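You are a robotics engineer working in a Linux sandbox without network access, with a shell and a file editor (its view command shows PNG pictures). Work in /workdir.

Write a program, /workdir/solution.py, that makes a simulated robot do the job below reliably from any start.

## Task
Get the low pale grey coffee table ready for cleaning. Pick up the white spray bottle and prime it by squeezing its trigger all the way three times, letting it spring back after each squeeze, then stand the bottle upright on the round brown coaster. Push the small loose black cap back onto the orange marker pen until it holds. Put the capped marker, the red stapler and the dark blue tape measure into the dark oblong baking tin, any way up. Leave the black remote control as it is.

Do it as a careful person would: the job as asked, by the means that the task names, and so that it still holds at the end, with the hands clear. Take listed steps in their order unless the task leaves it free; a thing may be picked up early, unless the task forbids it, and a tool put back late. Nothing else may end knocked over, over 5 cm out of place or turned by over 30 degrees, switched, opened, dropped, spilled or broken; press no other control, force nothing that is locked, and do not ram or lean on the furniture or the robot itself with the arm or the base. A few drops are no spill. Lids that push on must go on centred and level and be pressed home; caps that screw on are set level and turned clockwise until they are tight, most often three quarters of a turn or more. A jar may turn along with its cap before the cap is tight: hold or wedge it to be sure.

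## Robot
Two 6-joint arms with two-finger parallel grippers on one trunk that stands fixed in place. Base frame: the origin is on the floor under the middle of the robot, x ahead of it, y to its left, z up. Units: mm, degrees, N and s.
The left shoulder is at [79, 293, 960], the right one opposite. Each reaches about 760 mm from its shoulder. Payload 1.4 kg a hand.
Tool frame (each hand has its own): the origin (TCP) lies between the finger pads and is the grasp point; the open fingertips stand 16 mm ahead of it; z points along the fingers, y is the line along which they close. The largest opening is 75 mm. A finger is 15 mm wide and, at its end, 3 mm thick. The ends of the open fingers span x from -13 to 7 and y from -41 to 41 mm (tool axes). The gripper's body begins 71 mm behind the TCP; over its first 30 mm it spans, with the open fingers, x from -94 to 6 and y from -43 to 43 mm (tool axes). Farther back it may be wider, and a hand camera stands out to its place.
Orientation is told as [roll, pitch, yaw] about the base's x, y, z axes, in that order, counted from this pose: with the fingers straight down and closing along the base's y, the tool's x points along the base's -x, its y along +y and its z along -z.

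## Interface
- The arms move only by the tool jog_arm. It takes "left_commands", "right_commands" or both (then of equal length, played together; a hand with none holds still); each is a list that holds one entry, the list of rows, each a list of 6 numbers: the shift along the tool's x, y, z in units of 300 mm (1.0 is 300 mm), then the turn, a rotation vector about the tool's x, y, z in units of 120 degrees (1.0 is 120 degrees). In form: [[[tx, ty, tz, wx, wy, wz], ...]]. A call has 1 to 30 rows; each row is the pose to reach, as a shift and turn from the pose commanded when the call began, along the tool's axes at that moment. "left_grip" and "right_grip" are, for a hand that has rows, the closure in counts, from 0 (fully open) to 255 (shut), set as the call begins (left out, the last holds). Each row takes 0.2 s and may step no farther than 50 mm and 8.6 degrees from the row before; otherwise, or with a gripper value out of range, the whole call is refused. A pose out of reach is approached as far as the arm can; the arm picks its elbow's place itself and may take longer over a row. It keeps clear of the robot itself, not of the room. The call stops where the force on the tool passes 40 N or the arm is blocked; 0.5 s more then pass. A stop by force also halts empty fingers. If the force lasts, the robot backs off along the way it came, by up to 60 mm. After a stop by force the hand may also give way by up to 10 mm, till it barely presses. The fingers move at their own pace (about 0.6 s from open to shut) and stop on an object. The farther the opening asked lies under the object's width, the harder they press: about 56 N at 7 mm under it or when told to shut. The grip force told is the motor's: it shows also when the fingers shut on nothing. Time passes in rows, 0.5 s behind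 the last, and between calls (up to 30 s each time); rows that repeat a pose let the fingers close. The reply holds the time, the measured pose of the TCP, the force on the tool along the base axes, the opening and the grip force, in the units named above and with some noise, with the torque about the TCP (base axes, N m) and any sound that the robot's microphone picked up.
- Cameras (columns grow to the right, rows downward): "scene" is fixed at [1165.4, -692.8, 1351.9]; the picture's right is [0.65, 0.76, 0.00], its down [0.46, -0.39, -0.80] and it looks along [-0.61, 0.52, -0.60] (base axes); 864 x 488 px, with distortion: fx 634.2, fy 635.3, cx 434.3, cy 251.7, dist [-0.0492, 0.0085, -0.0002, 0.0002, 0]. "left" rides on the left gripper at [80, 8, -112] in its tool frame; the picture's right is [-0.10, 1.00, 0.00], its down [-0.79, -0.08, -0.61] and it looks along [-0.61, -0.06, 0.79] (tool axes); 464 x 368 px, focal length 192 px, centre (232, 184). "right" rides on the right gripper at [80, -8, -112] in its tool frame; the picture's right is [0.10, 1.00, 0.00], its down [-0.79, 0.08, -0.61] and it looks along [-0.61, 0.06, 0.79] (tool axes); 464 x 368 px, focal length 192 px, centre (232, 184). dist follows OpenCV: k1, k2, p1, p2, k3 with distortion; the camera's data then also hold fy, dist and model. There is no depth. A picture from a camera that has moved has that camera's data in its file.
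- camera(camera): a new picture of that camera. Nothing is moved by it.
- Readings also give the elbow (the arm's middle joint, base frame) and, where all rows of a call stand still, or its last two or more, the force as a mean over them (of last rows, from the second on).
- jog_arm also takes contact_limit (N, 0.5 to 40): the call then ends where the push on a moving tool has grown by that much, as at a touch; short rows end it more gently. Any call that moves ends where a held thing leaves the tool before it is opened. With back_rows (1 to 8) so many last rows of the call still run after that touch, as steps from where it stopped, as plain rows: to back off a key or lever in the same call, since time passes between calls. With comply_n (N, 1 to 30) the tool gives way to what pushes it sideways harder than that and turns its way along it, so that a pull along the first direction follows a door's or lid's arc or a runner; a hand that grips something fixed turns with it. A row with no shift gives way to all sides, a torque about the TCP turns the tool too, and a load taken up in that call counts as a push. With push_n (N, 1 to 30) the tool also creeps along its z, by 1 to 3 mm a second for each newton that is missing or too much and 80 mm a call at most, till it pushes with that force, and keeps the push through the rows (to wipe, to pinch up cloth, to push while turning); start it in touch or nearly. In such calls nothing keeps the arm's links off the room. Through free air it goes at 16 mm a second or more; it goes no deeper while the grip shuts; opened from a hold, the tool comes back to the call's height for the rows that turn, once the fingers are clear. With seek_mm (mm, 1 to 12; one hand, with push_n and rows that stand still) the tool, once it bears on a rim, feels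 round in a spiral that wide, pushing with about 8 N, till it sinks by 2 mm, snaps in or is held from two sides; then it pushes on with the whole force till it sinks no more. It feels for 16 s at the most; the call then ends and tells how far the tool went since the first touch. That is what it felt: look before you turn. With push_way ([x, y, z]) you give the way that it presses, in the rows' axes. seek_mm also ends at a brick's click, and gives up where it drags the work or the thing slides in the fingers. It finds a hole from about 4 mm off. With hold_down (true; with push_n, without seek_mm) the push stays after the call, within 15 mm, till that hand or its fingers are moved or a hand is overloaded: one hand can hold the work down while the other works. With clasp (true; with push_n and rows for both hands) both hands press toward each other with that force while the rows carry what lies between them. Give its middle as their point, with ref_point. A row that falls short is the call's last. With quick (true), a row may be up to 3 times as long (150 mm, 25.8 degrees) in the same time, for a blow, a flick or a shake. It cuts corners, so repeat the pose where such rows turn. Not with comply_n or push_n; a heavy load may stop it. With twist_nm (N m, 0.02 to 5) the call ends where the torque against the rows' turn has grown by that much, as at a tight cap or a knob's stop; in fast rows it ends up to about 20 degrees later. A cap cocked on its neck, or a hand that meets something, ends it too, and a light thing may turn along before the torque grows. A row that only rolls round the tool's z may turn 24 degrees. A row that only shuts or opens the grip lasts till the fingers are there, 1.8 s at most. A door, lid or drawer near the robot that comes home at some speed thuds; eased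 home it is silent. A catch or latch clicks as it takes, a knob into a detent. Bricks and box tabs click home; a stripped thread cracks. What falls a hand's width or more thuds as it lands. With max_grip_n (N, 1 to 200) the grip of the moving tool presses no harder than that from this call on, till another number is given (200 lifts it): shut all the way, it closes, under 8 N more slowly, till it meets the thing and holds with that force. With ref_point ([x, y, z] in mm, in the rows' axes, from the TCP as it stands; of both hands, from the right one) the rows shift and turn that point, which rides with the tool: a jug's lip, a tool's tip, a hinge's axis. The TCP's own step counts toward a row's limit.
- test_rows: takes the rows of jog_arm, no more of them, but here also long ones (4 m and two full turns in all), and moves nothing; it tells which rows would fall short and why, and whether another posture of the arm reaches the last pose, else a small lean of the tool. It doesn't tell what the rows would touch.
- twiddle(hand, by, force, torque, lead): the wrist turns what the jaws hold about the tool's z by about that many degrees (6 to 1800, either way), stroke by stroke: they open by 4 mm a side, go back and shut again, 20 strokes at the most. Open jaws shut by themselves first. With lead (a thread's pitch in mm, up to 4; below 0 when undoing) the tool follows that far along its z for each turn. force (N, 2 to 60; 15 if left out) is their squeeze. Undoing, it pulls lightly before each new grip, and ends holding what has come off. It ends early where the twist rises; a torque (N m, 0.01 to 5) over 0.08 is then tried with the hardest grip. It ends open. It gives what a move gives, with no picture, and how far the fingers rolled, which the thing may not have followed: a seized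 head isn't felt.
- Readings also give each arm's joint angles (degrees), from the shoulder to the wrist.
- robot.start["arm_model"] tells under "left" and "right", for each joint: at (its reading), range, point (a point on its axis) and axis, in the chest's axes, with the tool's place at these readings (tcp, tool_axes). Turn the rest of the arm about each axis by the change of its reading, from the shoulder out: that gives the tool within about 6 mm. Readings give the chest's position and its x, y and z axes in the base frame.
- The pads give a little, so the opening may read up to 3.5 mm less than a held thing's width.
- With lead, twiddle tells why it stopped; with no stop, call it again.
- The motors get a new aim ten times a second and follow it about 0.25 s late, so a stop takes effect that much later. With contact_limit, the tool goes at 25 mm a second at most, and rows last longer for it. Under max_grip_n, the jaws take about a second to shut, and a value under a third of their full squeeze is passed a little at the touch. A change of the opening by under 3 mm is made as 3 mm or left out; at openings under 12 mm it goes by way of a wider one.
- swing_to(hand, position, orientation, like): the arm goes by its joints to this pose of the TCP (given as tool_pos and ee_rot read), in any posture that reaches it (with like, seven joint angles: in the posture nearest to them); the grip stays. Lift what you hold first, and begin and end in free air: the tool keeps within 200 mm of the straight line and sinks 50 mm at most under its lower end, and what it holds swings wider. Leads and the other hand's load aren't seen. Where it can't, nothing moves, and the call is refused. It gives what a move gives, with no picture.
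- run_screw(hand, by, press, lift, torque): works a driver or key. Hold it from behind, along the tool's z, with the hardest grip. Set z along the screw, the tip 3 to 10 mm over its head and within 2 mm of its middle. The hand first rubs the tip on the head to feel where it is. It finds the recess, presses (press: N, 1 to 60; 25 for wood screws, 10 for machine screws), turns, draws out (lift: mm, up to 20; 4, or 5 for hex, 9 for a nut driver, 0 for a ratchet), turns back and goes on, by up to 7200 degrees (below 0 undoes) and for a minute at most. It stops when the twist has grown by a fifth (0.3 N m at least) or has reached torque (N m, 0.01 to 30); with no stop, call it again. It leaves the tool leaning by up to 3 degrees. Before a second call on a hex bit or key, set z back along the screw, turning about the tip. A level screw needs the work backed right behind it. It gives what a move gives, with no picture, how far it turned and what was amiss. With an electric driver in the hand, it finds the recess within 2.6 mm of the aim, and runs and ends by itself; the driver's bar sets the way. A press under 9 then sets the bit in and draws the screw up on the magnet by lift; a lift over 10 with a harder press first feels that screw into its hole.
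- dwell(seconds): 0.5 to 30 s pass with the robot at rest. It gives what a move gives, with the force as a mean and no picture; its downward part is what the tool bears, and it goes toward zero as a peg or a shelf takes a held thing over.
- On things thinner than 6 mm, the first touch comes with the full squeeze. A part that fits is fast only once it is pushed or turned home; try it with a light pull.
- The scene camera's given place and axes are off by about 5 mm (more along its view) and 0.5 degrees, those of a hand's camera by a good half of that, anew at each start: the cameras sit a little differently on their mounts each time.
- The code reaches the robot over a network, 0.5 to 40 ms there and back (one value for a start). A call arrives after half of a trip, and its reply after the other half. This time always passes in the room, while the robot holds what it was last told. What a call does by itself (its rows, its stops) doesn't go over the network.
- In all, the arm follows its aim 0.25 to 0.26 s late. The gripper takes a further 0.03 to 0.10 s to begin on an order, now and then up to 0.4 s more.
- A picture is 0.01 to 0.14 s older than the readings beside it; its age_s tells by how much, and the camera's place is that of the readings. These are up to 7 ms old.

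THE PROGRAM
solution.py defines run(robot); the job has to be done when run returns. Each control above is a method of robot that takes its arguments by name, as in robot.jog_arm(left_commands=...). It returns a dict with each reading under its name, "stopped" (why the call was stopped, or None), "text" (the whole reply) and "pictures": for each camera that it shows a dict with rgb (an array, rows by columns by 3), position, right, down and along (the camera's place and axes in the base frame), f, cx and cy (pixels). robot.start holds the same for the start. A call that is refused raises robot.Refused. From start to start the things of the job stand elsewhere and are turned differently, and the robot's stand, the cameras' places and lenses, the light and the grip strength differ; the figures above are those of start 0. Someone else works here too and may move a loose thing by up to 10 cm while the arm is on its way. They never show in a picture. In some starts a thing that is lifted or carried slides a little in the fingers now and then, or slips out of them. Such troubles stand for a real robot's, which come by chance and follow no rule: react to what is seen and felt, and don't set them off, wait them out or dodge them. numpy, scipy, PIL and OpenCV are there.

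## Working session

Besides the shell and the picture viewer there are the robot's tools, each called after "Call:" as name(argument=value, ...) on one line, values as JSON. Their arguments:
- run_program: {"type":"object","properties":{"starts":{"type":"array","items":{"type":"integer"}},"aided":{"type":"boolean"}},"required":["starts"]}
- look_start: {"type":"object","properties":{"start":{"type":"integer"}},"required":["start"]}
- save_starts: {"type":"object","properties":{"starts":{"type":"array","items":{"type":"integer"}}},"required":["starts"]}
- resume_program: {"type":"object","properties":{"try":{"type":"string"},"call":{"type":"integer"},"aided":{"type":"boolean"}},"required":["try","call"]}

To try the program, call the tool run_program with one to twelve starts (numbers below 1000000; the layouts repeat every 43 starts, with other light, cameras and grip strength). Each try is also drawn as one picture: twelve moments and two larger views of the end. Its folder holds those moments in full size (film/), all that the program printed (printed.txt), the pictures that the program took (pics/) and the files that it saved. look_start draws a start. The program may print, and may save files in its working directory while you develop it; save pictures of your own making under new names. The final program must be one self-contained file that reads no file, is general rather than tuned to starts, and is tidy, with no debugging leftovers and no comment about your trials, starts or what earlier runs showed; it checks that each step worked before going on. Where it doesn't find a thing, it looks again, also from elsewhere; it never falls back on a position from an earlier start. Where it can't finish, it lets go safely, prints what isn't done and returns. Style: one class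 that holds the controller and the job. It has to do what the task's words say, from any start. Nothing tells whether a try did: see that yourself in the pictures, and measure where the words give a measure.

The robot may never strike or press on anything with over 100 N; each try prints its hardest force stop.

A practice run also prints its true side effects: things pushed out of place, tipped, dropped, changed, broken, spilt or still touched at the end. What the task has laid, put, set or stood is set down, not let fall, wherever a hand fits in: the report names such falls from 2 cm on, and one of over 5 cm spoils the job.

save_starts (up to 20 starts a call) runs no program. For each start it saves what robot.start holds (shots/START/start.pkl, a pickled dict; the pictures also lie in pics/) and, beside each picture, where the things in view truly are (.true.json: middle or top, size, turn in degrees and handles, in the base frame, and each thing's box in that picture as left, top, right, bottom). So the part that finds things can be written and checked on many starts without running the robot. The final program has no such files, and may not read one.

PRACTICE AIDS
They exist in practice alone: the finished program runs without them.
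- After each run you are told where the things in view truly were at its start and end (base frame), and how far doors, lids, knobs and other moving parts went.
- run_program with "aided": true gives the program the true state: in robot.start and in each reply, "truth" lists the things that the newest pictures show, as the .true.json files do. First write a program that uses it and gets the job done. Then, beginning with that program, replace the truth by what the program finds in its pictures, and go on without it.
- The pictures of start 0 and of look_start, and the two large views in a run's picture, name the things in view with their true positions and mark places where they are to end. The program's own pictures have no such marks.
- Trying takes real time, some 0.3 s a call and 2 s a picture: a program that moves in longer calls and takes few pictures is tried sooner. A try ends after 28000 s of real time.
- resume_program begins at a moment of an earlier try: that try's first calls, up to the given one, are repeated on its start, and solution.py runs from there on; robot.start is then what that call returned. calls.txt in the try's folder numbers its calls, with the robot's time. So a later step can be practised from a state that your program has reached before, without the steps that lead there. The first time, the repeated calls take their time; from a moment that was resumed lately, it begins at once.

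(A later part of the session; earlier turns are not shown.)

View /workdir/v/o.jpg

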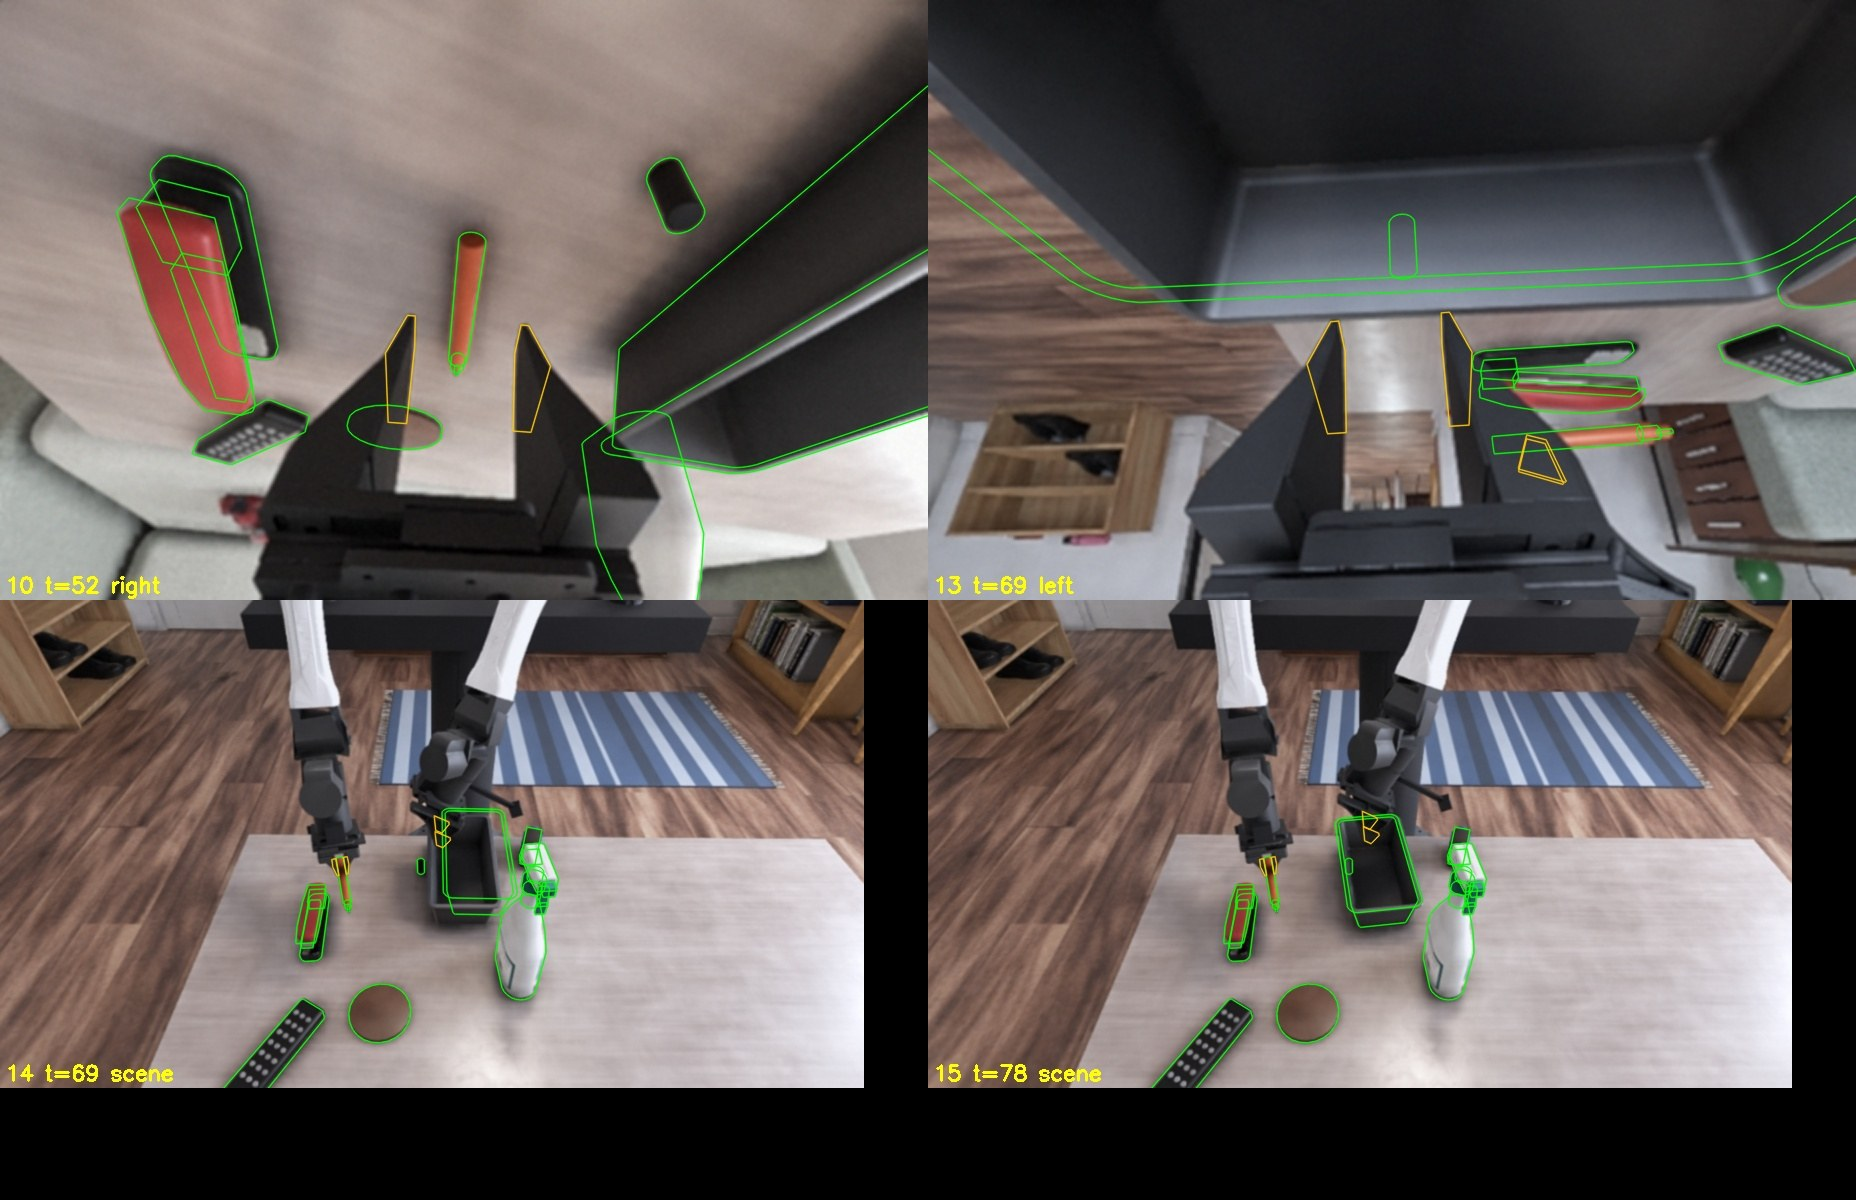

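```bash
cd /workdir; cat src/e_belief*; grep -nE "^ *(68\.[0-9]|77\.[0-9]) " runs/029_start17/log.txt | cut -c1-150
```

```text
PLAIN_THINGS = ("bottle", "stapler", "pen", "coaster", "tin")
FAINT_THINGS = ("tape", "remote", "cap")
SURE_ENOUGH = {"cap": 0.82, "tin": 0.68}
SURVEY = [(330, 350, 0, 0, 0), (440, 280, -10, 12, 0), (400, 150, -50, 8, -40),
          (310, 130, -30, -5, 30)]
CHEST = shift(z=960)
MIDDLE = np.array([360, 0])
STAND_OFF, RELEASE = 75, 14
ATTEMPTS = 10
FIRST_PUSH, MOST_PUSH = 3, 30  # N
ENTERED = 3.5  # how far short of home the cap reads, at most, once the pen's nose is in
SLACK = 0.25
DOUBTS = {"trunk": [0.5, 1.2, 2.2, 10, 10, 6], ("scene", "mount"): [0.5, 0.5, 0.5, 5, 5, 9]}
for _hand in SIDE:
    DOUBTS[_hand, "offset"] = [2.5] * 6
    DOUBTS[_hand, "slack"] = [SLACK] * 6
    DOUBTS[_hand, "mount"] = [0.25, 0.25, 0.25, 3, 3, 5]


def tool_reading(reply, hand):
    pose = shift(*reply[hand + "_tool_pos"])
    pose[:3, :3] = Rotation.from_euler("xyz", reply[hand + "_ee_rot"], degrees=True).as_matrix()
    return pose @ FINGERS_DOWN


def joint_reading(reply, hand):
    angles, sign = reply[hand + "_joint angles"], -SIDE[hand]
    return np.array([sign * angles[0], angles[1], angles[3], angles[4],
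                     sign * (angles[5] - 90), sign * angles[6]])


def cheapest(options, judge, most, enough=12):
    """The cheapest of the options (cost, details), once a judge has added to their costs.

    The judge sees so many at the most, and none after enough of them passed.
    With none to be judged they count as they are. The cost is infinite if none will do.
    """
    options = sorted(options, key=lambda option: option[0])
    best = options[0] if options and not most else (np.inf, None, None)
    for cost, *details in options[:most]:
        if cost + 0.05 >= best[0] or not enough:
            break
        cost += judge(*details)
        enough -= cost < np.inf
        best = min(best, (cost, *details), key=lambda option: option[0])
    return best


def any_grip(*_):
    """The purpose that every hand and grip serves."""
    return 0


class Job:
    """The controller of the two arms, and the job that it does with them."""

    def __init__(self, robot):
        self.robot = robot
        self.reply = robot.start
        self.slot = {key: slice(6 * i, 6 * i + 6) for i, key in enumerate([*DOUBTS, *SHAPES])}
        self.prior = np.diag(np.r_[np.ravel(list(DOUBTS.values())), np.zeros(6 * len(SHAPES))] ** 2)
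        self.error, self.spread = np.zeros(len(self.prior)), self.prior.copy()
        self.things, self.packed, self.field = {}, {}, None
        self.squeezes, self.tip, self.troubles, self.heard = 0, np.eye(4), [], ""
        self.random = np.random.default_rng(0)
        self.mounts = {}
        for camera, picture in robot.start["pictures"].items():
            carrier = tool_reading(robot.start, camera) if camera in SIDE else np.eye(4)
            self.mounts[camera] = inverse(carrier) @ make_view(camera, picture).given
        self.arms = {hand: SimpleNamespace(
            command=tool_reading(robot.start, hand), adrift=True, way=np.zeros(6),
            sag=np.zeros(6), held=None, width=0, rest=0, mishaps=[], pen_tries=0) for hand in SIDE}

    # Where everything is. One Kalman filter holds the errors of the robot's
    # readings and the places of the things, on the table or in a hand.

    def joints(self, hand):
        return joint_reading(self.reply, hand)

    def opening(self, hand):
        return self.reply[hand + "_width"]

    def trunk(self):
        return CHEST @ from_twist(self.error[self.slot["trunk"]]) @ inverse(CHEST)

    def bias(self, hand):
        return self.error[self.slot[hand, "offset"]] + self.error[self.slot[hand, "slack"]]

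    def links(self, hand, joints=None):
        """Where the links and the tool truly are at given joint readings."""
        joints = self.joints(hand) if joints is None else joints
        return self.trunk() @ np.array(link_poses(hand, joints + self.bias(hand)))

    def tool(self, hand):
        """The true pose of a hand; for anything else, the frame of the room."""
        return self.links(hand)[6] if hand in SIDE else np.eye(4)

    def eye(self, camera):
        twist = self.error[self.slot[camera, "mount"]]
        return self.tool(camera) @ self.mounts[camera] @ from_twist(twist)

    def pose(self, name):
        return self.tool(self.things[name].holder) @ self.things[name].pose

    def rates(self, hand, body):
        """How a body that rides on a hand moves with each unknown."""
        rates = np.zeros((6, len(self.error)))
        if hand in SIDE:
            joints = np.array([lever(link, body)[:, axis]
                               for link, (_, axis) in zip(self.links(hand), LINKS)]).T
            rates[:, self.slot[hand, "offset"]] = rates[:, self.slot[hand, "slack"]] = joints
            rates[:, self.slot["trunk"]] = lever(CHEST, body)
        return rates

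    def note(self, reply):
        """Takes in new readings. The farther an arm went, the less its old slack tells."""
        for hand in SIDE:
            went = abs(joint_reading(reply, hand) - self.joints(hand)).sum()
            keep, slot = np.exp(-went / 80) * (1 - 0.08 * ramp(went, 0.3, 2)), self.slot[hand, "slack"]
            self.error[slot] *= keep
            self.spread[slot] *= keep
            self.spread[:, slot] *= keep
            self.spread[slot, slot] += (1 - keep**2) * SLACK**2 * np.eye(6)
        self.reply = reply
        self.heard += "".join(line for line in reply["text"].splitlines() if line.startswith("heard"))

    def register(self, name, pose, spread, holder=None):
        """Starts afresh with a thing's pose, in the room or in a hand."""
        slot = self.slot[name]
        self.spread[slot] = self.spread[:, slot] = 0
        self.spread[slot, slot] = spread
        handled = holder is not None or (name in self.things and self.things[name].handled)
        self.things[name] = SimpleNamespace(pose=pose, holder=holder, sightings=0, handled=handled,
                                            lost=False)

    def correct(self, rates, weight, pull):
        gain = self.spread @ rates.T @ np.linalg.inv(
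            np.eye(len(pull)) + weight @ rates @ self.spread @ rates.T)
        self.error += gain @ pull
        self.spread -= gain @ weight @ rates @ self.spread
        self.spread = (self.spread + self.spread.T) / 2
        for name, thing in self.things.items():
            thing.pose = thing.pose @ from_twist(self.error[self.slot[name]])
            self.error[self.slot[name]] = 0

    def clear_view(self, view, name):
        """The pixels where nothing else that is known gets in the way of a thing."""
        back = inverse(self.eye(view.camera))
        covers, neighbours = [(placed(back, TRUNK)[0], 10)], []
        for hand in SIDE:
            parts = arm_shape(back @ self.links(hand), self.opening(hand))
            if hand == view.camera:
                covers += [(part, 0.7) for part in [parts[4], *parts[-6:]]]
            elif name in self.things and self.things[name].holder == hand:
                covers += [(part, 1) for part in parts[-6::3]]
                neighbours += [(part, 4) for part in parts[:-6] + parts[-5:-3] + parts[-2:]]
            else:
                covers += [(part, 10) for part in parts[:-6]] + [(part, 3) for part in parts[-6:]]
        poses = {other: self.pose(other) for other in self.things if other != name}
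        poses.update({other: self.pose("tin") @ pose for other, pose in self.packed.items()})
        for other, pose in poses.items():
            (covers if other == "pen" else neighbours).extend(
                (part, 1.5) for part in placed(back @ pose, SHAPES[other]))
        # What lies behind a thing matters only if the thing has no strong colour.
        faint = main_part(name).colour in ("dark", "brown")
        depth = (back @ self.pose(name))[2, 3] if name in self.things and not faint else np.inf
        covers += [(part, margin) for part, margin in neighbours if part.centre[2] < depth]
        clear = clear_of(view, covers)
        if view.camera in SIDE:
            clear[290:] = False
        return clear

    def match(self, view, name):
        """Fits a known thing to a picture: True if it is there, False if it is
        plainly not, None if the picture doesn't tell."""
        thing, pose, eye = self.things[name], self.pose(name), self.eye(view.camera)
        rates = self.rates(thing.holder, pose) - self.rates(view.camera, pose)
        rates[:, self.slot[name]] += np.eye(6)
        rates[:, self.slot[view.camera, "mount"]] -= lever(eye, pose)
        fit = fit_shape(view, SHAPES[name], inverse(eye) @ pose,
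                        rates @ self.spread @ rates.T, self.clear_view(view, name), name)
        LOG('match', view.camera, name, fit and (round(fit.quality,2), round(fit.shown,2), round(fit.surprise,1)))  #DEV
        if is_sound(fit, 0.12 if name == "cap" and thing.holder else 0.3):
            self.correct(rates, fit.weight, fit.pull)
            thing.sightings, thing.lost = thing.sightings + 1, False
            return True
        return False if fit and fit.shown > 0.6 and (fit.quality < 0.45 or fit.surprise > 20) else None

    def match_fingers(self, view):
        """Learns from a hand's own fingers how its camera sits."""
        eye, tool = self.eye(view.camera), self.tool(view.camera)
        rates = np.zeros((6, len(self.error)))
        rates[:, self.slot[view.camera, "mount"]] = -lever(eye, tool)
        fit = fit_shape(view, fingers(self.opening(view.camera)), inverse(eye) @ tool,
                        rates @ self.spread @ rates.T, clear_of(view, []))
        LOG('match', view.camera, 'fingers', fit and (round(fit.quality,2), round(fit.shown,2), round(fit.surprise,1)))  #DEV
        if fit and fit.quality > 0.85 and fit.surprise < 20:
            self.correct(rates, fit.weight, fit.pull)

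    def seek(self, view, name, within):
        """Searches a picture for a thing on the table, round where it last was."""
        known = self.things.get(name)
        rests = RESTS[name] if known and known.handled else RESTS[name][:1]
        near, within = (self.pose(name)[:2, 3], within) if known else (0, np.inf)
        score, pose = search(*self.sight(view, name), name, rests, near, within)
        LOG('seek', view.camera, name, round(score,2), None if pose is None else (pose[:3,3].round(), round(heading(pose[:2,0]+pose[:2,2]))))  #DEV
        if known and score > 0.5:
            pose = min(pose @ turn(Z, range(0, 360, SYMMETRY.get(name, 360))),
                       key=lambda twin: apart(twin, known.pose)[1])
            known.lost = known.lost and np.max(apart(pose, known.pose)) > 12
        if score < SURE_ENOUGH.get(name, 0.72):
            return False
        self.register(name, pose, on_table(name, pose, 12, 6))
        self.match(view, name)
        return True

    def sight(self, view, name):
        return view, self.eye(view.camera), self.clear_view(view, name)

    def loosen(self, name):
        """Allows for a thing's having moved on the table, or slid in the fingers."""
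        thing = self.things[name]
        if thing.holder:
            self.register(name, thing.pose, in_hand(thing.pose), thing.holder)
        else:
            pose = settled(name, thing.pose)
            self.register(name, pose, on_table(name, pose, 10, 5))

    def find_nib(self, view):
        """Turns the pen end for end if its outline fits a picture plainly better so."""
        _, eye, clear = self.sight(view, "pen")
        seen, flip = inverse(eye) @ self.pose("pen"), shift(z=-9) @ turn(X, 180)
        fit, flipped = (fit_shape(view, SHAPES["pen"], pose, np.diag([1.0, 1, 0, 1, 1, 6]), clear, "pen")
                        for pose in (seen, seen @ flip))
        if fit and flipped and flipped.quality > fit.quality + 0.11:
            LOG('nib flipped')  #DEV
            self.things["pen"].pose = self.things["pen"].pose @ flip
            self.loosen("pen")
            self.match(view, "pen")

    def study(self, view, within=180):
        """Updates every thing in a picture and returns the names of those seen.

        One that is plainly not at its place is sought within a distance of it.
        """
        verdicts = dict.fromkeys(self.things)
        for _ in range(2):
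            for name in SHAPES:
                if name in verdicts and not verdicts[name]:
                    verdicts[name] = self.match(view, name)
            if not any(verdicts.values()):
                break
        for name, verdict in verdicts.items():
            if verdict is False and within and not self.things[name].holder:
                self.things[name].lost = True
                verdicts[name] = self.seek(view, name, within)
        if verdicts.get("pen") and view.camera != OTHER.get(self.things["pen"].holder):
            self.find_nib(view)
        return {name for name, verdict in verdicts.items() if verdict}

302:  68.6 match left tin None
303:  68.6 match left coaster (0.41, 0.3, 3.5)
304:  68.6 match left bottle None
305:  68.6 match left stapler (0.77, 0.8, 1.0)
306:  68.6 match left pen (0.78, 0.56, 0.2)
307:  68.6 match left tape None
308:  68.6 match left remote (0.69, 0.94, 13.7)
309:  68.6 match left cap None
310:  68.6 match left tin None
311:  68.6 match left coaster (0.35, 0.26, 0.3)
312:  68.6 match left bottle None
313:  68.6 match left tape None
314:  68.6 match left cap None
315:  68.6 PIC 13 left
316:  68.6 truth {'marker pen': ([548.0, -226.0, 548.0], 107.0, 90)}
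317:  68.6 match scene tin (0.05, 0.7, 0.0)
318:  68.6 match scene coaster (0.97, 1.0, 0.1)
319:  68.6 match scene bottle (0.97, 0.88, 0.0)
320:  68.6 match scene stapler (0.84, 1.0, 0.1)
321:  68.6 match scene pen (0.98, 0.57, 1.4)
322:  68.6 match scene tape (0.76, 0.39, 0.1)
323:  68.6 match scene remote (0.61, 0.73, 2.1)
324:  68.6 match scene cap (1.0, 1.0, 0.0)
325:  68.6 match scene tin (0.04, 0.71, 0.0)
326:  68.6 match scene remote (0.61, 0.73, 2.1)
327:  68.6 seek scene tin 0.66 (array([455., -25., 452.]), 0)
328:  68.6 PIC 14 scene
329:  68.6 truth {'marker pen': ([548.0, -226.0, 548.0], 107.0, 90)}
335:  77.9 match scene tin (0.05, 0.72, 0.0)
336:  77.9 match scene coaster (0.97, 1.0, 0.0)
337:  77.9 match scene bottle (0.97, 0.88, 0.0)
338:  77.9 match scene stapler (0.87, 1.0, 0.0)
339:  77.9 match scene pen (0.98, 0.55, 0.1)
340:  77.9 match scene tape (0.73, 0.39, 0.0)
341:  77.9 match scene remote (0.62, 0.73, 2.0)
342:  77.9 match scene cap (0.0, 1.0, 0.0)
343:  77.9 match scene tin (0.05, 0.72, 0.0)
344:  77.9 match scene remote (0.62, 0.73, 2.0)
345:  77.9 match scene cap (0.0, 1.0, 0.0)
346:  77.9 seek scene tin 0.7 (array([461., -51., 452.]), 8)
347:  77.9 match scene tin (0.71, 0.78, 0.2)
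348:  77.9 seek scene cap 0.34 (array([ 310., -182.,  468.]), 0)
349:  77.9 PIC 15 scene
350:  77.9 truth {'marker pen': ([548.0, -226.0, 548.0], 106.0, 90)}
```

```bash
cd /workdir; cat src/k_job* src/j_tin*
```

```text
    # The job.

    def withdraw(self):
        """Draws the hands back from whatever they were at."""
        if {arm.held for arm in self.arms.values()} == {"pen", "cap"}:
            hand, (aside, away) = self.things["cap"].holder, self.seating()
            if aside < 30 and away < 50:
                self.line(hand, shift(*(60 - away) * self.pose("pen")[:3, 2]) @ self.tool(hand), 6)
        for hand, arm in sorted(self.arms.items(), key=lambda entry: entry[1].held is not None):
            tool, obstacles, load = self.tool(hand), self.obstacles(hand), self.load(hand)

            def room(pose):
                joints = self.solve(hand, pose, 3)
                return -np.inf if joints is None else min(
                    20, self.room(hand, joints, self.opening(hand), obstacles, load))

            goal = max([shift(z=way) @ tool if arm.held else tool @ shift(z=-way)
                        for way in (0, 25, 50, 75, 100)], key=room)
            if apart(tool, goal)[0] > 1:
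                arm.sag = np.zeros(6)
                self.line(hand, goal, 10)

    def attempt(self, step, tries=ATTEMPTS):
        """Does a step, looking about and starting it anew after any mishap."""
        for mishaps in range(tries):
            for action in [self.withdraw, lambda: self.look("scene")] * (mishaps > 0) + [step]:
                try:
                    action()
                    if action is step:
                        return True
                except Exception as trouble:
                    self.troubles.append(str(trouble))
                    LOG('TROUBLE', trouble if isinstance(trouble, RuntimeError) else 'BUG ' + repr(trouble), [(f.name,f.lineno) for f in traceback.extract_tb(trouble.__traceback__)[1:]])  #DEV
        return False

    def clear_hands(self):
        self.withdraw()
        for hand in SIDE:
            self.park(hand)

    def check_bottle(self):
        """Makes sure that the bottle still stands on the coaster."""
        self.clear_hands()
        self.look("scene")
        self.stand_bottle()

    def perform(self, step):
        """Does a step; if that fails for good, it leaves the hands empty and returns False."""
        done = self.attempt(step)
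        if not done and not self.attempt(self.empty_hands, 4):
            self.attempt(self.sink_loads, 2)
        return done

    def run(self):
        steps = {"prime the bottle": self.prime_bottle,
                 "stand the bottle on the coaster": self.stand_bottle,
                 "cap the pen": self.cap_pen,
                 "put the marker in the tin": lambda: self.stow("marker"),
                 "put the stapler in the tin": lambda: self.stow("stapler"),
                 "put the tape measure in the tin": lambda: self.stow("tape"),
                 "leave the bottle on the coaster": self.check_bottle}
        undone = list(steps)
        if self.attempt(self.survey):
            for title, step in steps.items():
                CHECK(self, title.split()[0] + title.split()[2])  #DEV
                if self.perform(step):
                    undone.remove(title)
        self.attempt(self.clear_hands)
        if self.troubles:
            print("Mishaps:", "; ".join(dict.fromkeys(self.troubles)))
        print("Not done: " + "; ".join(undone) if undone else "The job is done.")


def run(robot):
    Job(robot).run()
    # The tin.

    def packer(self, name, corner):
        """A function that finds the cost and the pose of laying a thing in the tin."""
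        (costs, poses), obstacles = berths(name, corner), self.obstacles(name, *SIDE)
        poses = self.pose("tin") @ poses
        free = np.array([gap(self.solids(name, pose), obstacles, 1) > 0 for pose in poses])
        return lambda hand, grip, most: self.lays(hand, grip, name, costs[free], poses[free], most)

    def packing_cost(self, name, corner):
        """What it costs to get a thing into its slot, if need be with a change of grip."""
        def purpose(*way):
            return packer(*way)[0]

        packer = self.packer(name, corner)
        ways = [(grip.cost + purpose(hand, grip, 0), hand, grip)
                for hand in SIDE for grip in grips(name, 0) if grip.opening == grip.width + 28]
        easiest = cheapest(ways, lambda *way: purpose(*way, 20) - purpose(*way, 0), 24, 3)[0]
        if name not in self.things or easiest == np.inf:
            return easiest
        holder = self.things[name].holder
        direct = (purpose(holder, self.hold(holder), 20) if holder
                  else self.taker(name, 0, purpose)(self.pose(name), 0)[0])
        return np.clip(direct, easiest, easiest + 3)

    def choose_corner(self, name):
        """The mirror image of the slots that the hands serve best; None if a thing can't go there."""
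        names = [other for other in SLOTS if other not in self.packed]
        corners = list(itertools.product((1, -1), repeat=2))
        costs = np.array([[self.packing_cost(other, corner) for other in names] for corner in corners])
        LOG('corners', np.round(costs,1).tolist())  #DEV
        best = np.minimum(costs, 30).sum(axis=1).argmin()
        return corners[best] if costs[best, names.index(name)] < np.inf else None

    def is_over_tin(self, name):
        x, y = (inverse(self.pose("tin")) @ self.pose(name))[:2, 3]
        return abs(x) < 112 and abs(y) < 54

    def stow(self, name):
        if name in self.packed:
            return
        if name == "marker" and "pen" in self.things:
            raise RuntimeError("the pen has no cap on")
        self.locate("tin")
        try:
            self.locate(name)
        except RuntimeError:
            # What fell over the tin and shows nowhere else lies in it.
            if name not in self.things or not self.is_over_tin(name):
                raise
        if self.things[name].holder or not self.is_over_tin(name):
            corner = self.choose_corner(name)
            packer = self.packer(name, corner)
            hand = self.fetch(name, lambda *way: packer(*way)[0])
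            cost, pose = self.packer(name, corner)(hand, self.hold(hand), 60)
            if cost == np.inf:
                raise RuntimeError("the tin is out of reach")
            self.lay(hand, inverse(self.pose("tin")) @ pose, "tin")
            self.look(hand)
        if not self.is_over_tin(name):
            raise RuntimeError(f"the {name} isn't in the tin")
        self.packed[name] = inverse(self.pose("tin")) @ self.pose(name)
        del self.things[name]
```

```bash
cd /workdir; for d in runs/02[6-9]_*; do awk -v d=$d '$1>36 && $2=="seek" {print d, $0}' $d/log.txt; done | cut -c6-130 | grep -v 029_start17 | head -90
```

```text
026_start13   68.4 seek scene bottle 0.59 (array([435.,  -3., 452.]), -104)
026_start13   74.9 seek right bottle 0.59 (array([624., 259., 481.]), -104)
026_start13   78.5 seek right bottle 0.67 (array([513., -96., 481.]), -165)
026_start13   80.8 seek right bottle 0.46 (array([ 334., -117.,  452.]), -152)
026_start13   83.2 seek right bottle 0 None
026_start13   86.1 seek right bottle 0 None
026_start13   90.2 seek scene bottle 0.61 (array([435.,  -3., 452.]), -105)
026_start13   96.0 seek left bottle 0.3 (array([315.,  93., 452.]), -177)
026_start13   99.9 seek left bottle 0.28 (array([300., 171., 452.]), 59)
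026_start13  102.2 seek left bottle 0 None
026_start13  104.4 seek left bottle 0 None
026_start13  107.3 seek left bottle 0 None
026_start13  111.4 seek scene bottle 0.59 (array([435.,  -2., 452.]), -105)
026_start13  114.0 seek scene bottle 0.56 (array([440.,  -7., 452.]), -98)
026_start13  119.5 seek right bottle 0.57 (array([625., 255., 481.]), -105)
026_start13  123.2 seek right bottle 0.64 (array([514., -96., 481.]), -166)
026_start13  125.5 seek right bottle 0.52 (array([147., 111., 481.]), -75)
026_start13  127.8 seek right bottle 0 None
026_start13  130.7 seek right bottle 0 None
026_start13  134.9 seek scene bottle 0.55 (array([440.,  -6., 452.]), -98)
026_start13  140.7 seek left bottle 0.33 (array([316.,  93., 452.]), -176)
026_start13  144.5 seek left bottle 0.28 (array([300., 172., 452.]), 53)
026_start13  146.7 seek left bottle 0 None
026_start13  148.9 seek left bottle 0 None
026_start13  151.8 seek left bottle 0 None
026_start13  155.9 seek scene bottle 0.56 (array([440.,  -6., 452.]), -97)
026_start13  158.6 seek scene bottle 0.55 (array([440.,  -6., 452.]), -98)
026_start13  164.2 seek right bottle 0.62 (array([624., 261., 481.]), -104)
026_start13  167.8 seek right bottle 0.59 (array([517., -95., 481.]), -165)
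026_start13  170.2 seek right bottle 0.55 (array([148., 112., 481.]), -75)
026_start13  172.4 seek right bottle 0 None
026_start13  175.3 seek right bottle 0 None
026_start13  179.3 seek scene bottle 0.57 (array([439.,  -5., 452.]), -100)
026_start13  185.1 seek left bottle 0 None
026_start13  189.0 seek left bottle 0 None
026_start13  191.2 seek left bottle 0 None
026_start13  193.4 seek left bottle 0 None
026_start13  196.3 seek left bottle 0 None
026_start13  200.3 seek scene bottle 0.55 (array([440.,  -6., 452.]), -98)
026_start13  203.0 seek scene bottle 0.56 (array([440.,  -6., 452.]), -97)
026_start13  208.4 seek right bottle 0.6 (array([626., 260., 481.]), -105)
026_start13  212.1 seek right bottle 0.59 (array([517., -96., 481.]), -165)
026_start13  214.4 seek right bottle 0.53 (array([147., 111., 481.]), -75)
026_start13  216.7 seek right bottle 0 None
026_start13  219.6 seek right bottle 0 None
026_start13  223.6 seek scene bottle 0.58 (array([440.,  -6., 452.]), -97)
026_start13  229.4 seek left bottle 0.23 (array([313.,  78., 452.]), -160)
026_start13  233.3 seek left bottle 0 None
026_start13  235.5 seek left bottle 0 None
026_start13  237.8 seek left bottle 0 None
026_start13  240.6 seek left bottle 0 None
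026_start13  244.7 seek scene bottle 0.57 (array([440.,  -6., 452.]), -97)
026_start13  247.3 seek scene bottle 0.54 (array([440.,  -6., 452.]), -98)
026_start13  252.8 seek right bottle 0.59 (array([283.,  -7., 481.]), 0)
026_start13  256.5 seek right bottle 0.59 (array([518., -97., 481.]), -166)
026_start13  258.7 seek right bottle 0.54 (array([151., 112., 481.]), -76)
026_start13  261.0 seek right bottle 0 None
026_start13  263.9 seek right bottle 0 None
026_start13  267.9 seek scene bottle 0.57 (array([440.,  -6., 452.]), -97)
026_start13  273.6 seek left bottle 0.32 (array([317.,  92., 452.]), -177)
026_start13  277.4 seek left bottle 0.31 (array([300., 171., 452.]), 48)
026_start13  279.7 seek left bottle 0 None
026_start13  281.9 seek left bottle 0 None
026_start13  284.7 seek left bottle 0 None
026_start13  288.7 seek scene bottle 0.57 (array([440.,  -5., 452.]), -101)
026_start13  291.4 seek scene bottle 0.57 (array([440.,  -6., 452.]), -97)
026_start13  296.9 seek right bottle 0.63 (array([597., 302., 481.]), -91)
026_start13  300.6 seek right bottle 0.58 (array([522., -98., 481.]), -165)
026_start13  302.8 seek right bottle 0.53 (array([149., 112., 481.]), -75)
026_start13  305.1 seek right bottle 0 None
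026_start13  307.9 seek right bottle 0 None
026_start13  312.0 seek scene bottle 0.56 (array([440.,  -5., 452.]), -97)
026_start13  317.7 seek left bottle 0 None
026_start13  321.4 seek left bottle 0 None
026_start13  323.7 seek left bottle 0 None
026_start13  325.9 seek left bottle 0 None
026_start13  328.8 seek left bottle 0 None
026_start13  332.8 seek scene bottle 0.54 (array([440.,  -4., 452.]), -101)
026_start13  335.4 seek scene bottle 0.62 (array([436.,  -3., 452.]), -102)
026_start13  340.9 seek right bottle 0.61 (array([283.,  -9., 481.]), 0)
026_start13  344.6 seek right bottle 0.6 (array([518., -98., 481.]), -166)
026_start13  346.9 seek right bottle 0.51 (array([147., 112., 481.]), -75)
026_start13  349.1 seek right bottle 0 None
026_start13  352.0 seek right bottle 0 None
026_start13  356.1 seek scene bottle 0.57 (array([440.,  -5., 452.]), -101)
026_start13  361.8 seek left bottle 0.34 (array([317.,  93., 452.]), -177)
026_start13  365.7 seek left bottle 0 None
026_start13  367.9 seek left bottle 0 None
026_start13  370.2 seek left bottle 0 None
026_start13  373.1 seek left bottle 0 None
```

```bash
cd /workdir; for d in runs/02[6-8]_*; do awk -v d=$d '$2=="glide" && $4>7 {print d, $0}' $d/log.txt; done | cut -c6-130 | head -50; for d in runs/02[6-8]_*; do awk '$2=="glide"{print $4}' $d/log.txt; done | wc -l
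```

```text
026_start13  758.4 glide left 30.7 4.4
026_start13  760.2 glide left 27.8 4.2
026_start13  761.7 glide left 19.8 3.6
026_start13  763.0 glide left 12.3 1.8
026_start13  773.1 glide left 8.5 0.6
026_start13  781.3 glide left 9.3 0.8
026_start13  812.2 glide left 17.2 0.2
026_start13  813.8 glide left 15.3 0.3
026_start13  815.1 glide left 15.5 0.3
026_start13  816.4 glide left 14.8 0.6
026_start13  823.1 glide left 11.6 1.9
026_start13 1135.9 glide left 7.5 0.9
026_start3  154.9 glide left 8.0 0.7
026_start3  214.6 glide right 11.6 1.4
026_start3  549.7 glide left 8.0 0.9
026_start3  550.8 glide left 17.5 3.2
026_start3  552.3 glide left 17.1 3.1
026_start3  553.7 glide left 16.0 3.0
027_start3 1180.1 glide right 7.1 0.7
027_start3 1199.0 glide right 11.3 1.1
027_start3 1352.9 glide right 14.0 1.0
027_start7  254.0 glide right 9.8 0.9
028_start11  423.2 glide left 8.5 1.1
028_start12   72.3 glide left 7.6 0.8
028_start14  118.0 glide right 11.3 0.9
028_start14  264.2 glide left 9.6 1.0
028_start14  265.5 glide left 11.1 0.9
028_start16  274.2 glide right 10.0 0.7
028_start16  304.2 glide right 8.5 1.5
028_start17  394.6 glide left 7.3 0.9
028_start9  115.5 glide left 9.8 1.3
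1250
```

```bash
cd /workdir; for d in runs/02[6-9]_*; do awk -v d=$d '$1>36 && $2=="seek" {print d, $0}' $d/log.txt; done | cut -c6-130 | grep -vE "029_start17|026_start13" | head -60; for r in "028_start14 118.0" "028_start14 265.5" "028_start16 274.2" "028_start9 115.5" "027_start7 254.0"; do set -- $r; grep -vE "match|PIC" runs/$1/log.txt | grep -B2 -A2 -E "^ *$2 glide" | cut -c1-140; echo; done
```

```text
026_start20  376.4 seek right marker 0.43 (array([355.,  49., 459.]), 42)
026_start20  378.5 seek right marker 0.44 (array([356.,  52., 459.]), 46)
026_start20  398.9 seek scene stapler 0 None
026_start20  405.9 seek left stapler 0.21 (array([553., 636., 452.]), 0)
026_start20  407.9 seek left stapler 0 None
026_start20  409.8 seek left stapler 0 None
026_start20  412.3 seek left stapler 0 None
026_start20  416.0 seek scene stapler 0.6 (array([ 287., -457.,  452.]), -65)
026_start20  419.9 seek right stapler 0.74 (array([ 272., -429.,  452.]), 124)
026_start20  425.9 seek right remote 0.62 (array([ 684., -462.,  452.]), 62)
026_start20  458.0 seek right remote 0.47 (array([ 864., -603.,  452.]), 44)
026_start3  172.1 seek left tin 0.25 (array([ 542., -353.,  452.]), -3)
026_start3  187.5 seek left tin 0 None
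026_start3  196.6 seek left pen 0.45 (array([442., 145., 459.]), 79)
026_start3  196.6 seek left tin 0 None
026_start3  361.2 seek scene bottle 0.97 (array([310.,  50., 452.]), 130)
026_start3  365.4 seek left bottle 0.55 (array([310.,  36., 452.]), 131)
026_start3  365.4 seek left bottle 0.58 (array([310.,  36., 452.]), 131)
026_start3  368.6 seek left bottle 0.62 (array([309.,  39., 452.]), 130)
026_start3  370.5 seek left bottle 0.6 (array([309.,  39., 452.]), 131)
026_start3  397.0 seek left bottle 0.82 (array([310.,  47., 452.]), 127)
026_start3  397.0 seek scene bottle 0.98 (array([307.,  49., 452.]), 129)
026_start3  397.0 seek left bottle 0.82 (array([310.,  47., 452.]), 128)
026_start3  401.8 seek scene bottle 0.98 (array([308.,  49., 452.]), 129)
026_start3  401.8 seek left bottle 0.94 (array([307.,  45., 452.]), 127)
026_start3  403.8 seek scene bottle 0.99 (array([307.,  49., 452.]), 129)
026_start3  403.8 seek left bottle 0.99 (array([308.,  47., 452.]), 127)
026_start3  406.7 seek scene bottle 0.98 (array([308.,  49., 452.]), 129)
026_start3  441.7 seek left tin 0.21 (array([501., -50., 452.]), 161)
026_start3  472.4 seek scene bottle 0.87 (array([289.,  34., 452.]), 128)
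026_start3  510.9 seek scene bottle 0.99 (array([306.,  49., 452.]), 132)
026_start3  521.6 seek scene pen 1.07 (array([ 367., -167.,  459.]), -99)
026_start3  566.1 seek scene stapler 0.75 (array([508., 316., 452.]), -112)
026_start3  572.7 seek left stapler 0.6 (array([501., 386., 470.]), 32)
026_start3  572.7 seek scene stapler 0.79 (array([486., 319., 470.]), -58)
026_start4  110.7 seek scene remote 0.77 (array([ 696., -231.,  452.]), 57)
026_start4  152.1 seek scene remote 0.74 (array([ 697., -233.,  452.]), 56)
026_start4  155.6 seek scene remote 0.78 (array([ 699., -231.,  452.]), 59)
027_start20  337.5 seek left tape 0.89 (array([424., -28., 452.]), -18)
027_start20  355.2 seek right tape 0.95 (array([419., -29., 452.]), 174)
027_start20  378.6 seek scene stapler 0 None
027_start20  386.0 seek left stapler 0 None
027_start20  387.9 seek left stapler 0 None
027_start20  389.8 seek left stapler 0 None
027_start20  392.2 seek left stapler 0 None
027_start20  395.9 seek scene stapler 0.59 (array([ 283., -451.,  452.]), -65)
027_start20  399.6 seek right stapler 0.75 (array([ 272., -426.,  452.]), 124)
027_start20  405.6 seek right stapler 0.92 (array([ 314., -378.,  452.]), 101)
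027_start20  408.8 seek right remote 0.7 (array([ 689., -464.,  452.]), 59)
027_start3  161.8 seek left remote 0.63 (array([216., 249., 452.]), 62)
027_start3  191.1 seek left tin 0 None
027_start3  207.5 seek left tin 0 None
027_start3  218.8 seek left pen 0 None
027_start3  218.8 seek left tin 0.37 (array([530., -97., 452.]), 104)
027_start3  218.8 seek scene pen 1.01 (array([522., 194., 459.]), 68)
027_start3  222.3 seek left tin 0.3 (array([539., -84., 452.]), 110)
027_start3  252.8 seek left tape 0.82 (array([ 381., -397.,  452.]), 62)
027_start3  292.7 seek left tape 1.02 (array([ 397., -329.,  452.]), -101)
027_start3 1954.9 seek right stapler 0.6 (array([ 527., -120.,  452.]), -85)
027_start7  247.6 seek right tin 0.55 (array([398., 113., 452.]), 16)
 105.6 glide left 1.0 0.7
 105.6 CHECKPOINT standbottle call 92
 118.0 glide right 11.3 0.9
 119.6 glide right 2.9 0.3
 122.2 lay bottle right off [-0.03 -0.03  0.04  0.74 -1.13  0.94]

 263.1 glide left 6.5 0.8
 264.2 glide left 9.6 1.0
 265.5 glide left 11.1 0.9
 267.3 glide left 3.2 0.3
 269.1 lay marker left off [-0.32 -0.   -0.11  0.06  0.18  2.47]

 264.3 corners [[inf, 1.6], [1.9, 1.6], [5.5, inf], [1.9, inf]]
 264.3 ready stapler 3.72
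 274.2 glide right 10.0 0.7
 275.5 glide right 3.3 0.4
 276.9 glide right 2.5 0.4

 105.6 glide right 2.8 0.6
 105.6 CHECKPOINT standbottle call 91
 115.5 glide left 9.8 1.3
 116.8 glide left 2.9 0.3
 118.5 lay bottle left off [-0.02 -0.86  0.26 -4.89  0.47  0.89]

 249.3 TROUBLE the tin has moved [('<lambda>', 2159), ('stow', 2094), ('lay', 1618)]
 251.1 seek right tin 0.62 (array([410., 117., 452.]), 16)
 254.0 glide right 9.8 0.9
 255.3 glide right 1.5 0.5
 257.1 lay marker right off [ 0.31  0.06 -0.21 -1.04  0.27  0.86]
```

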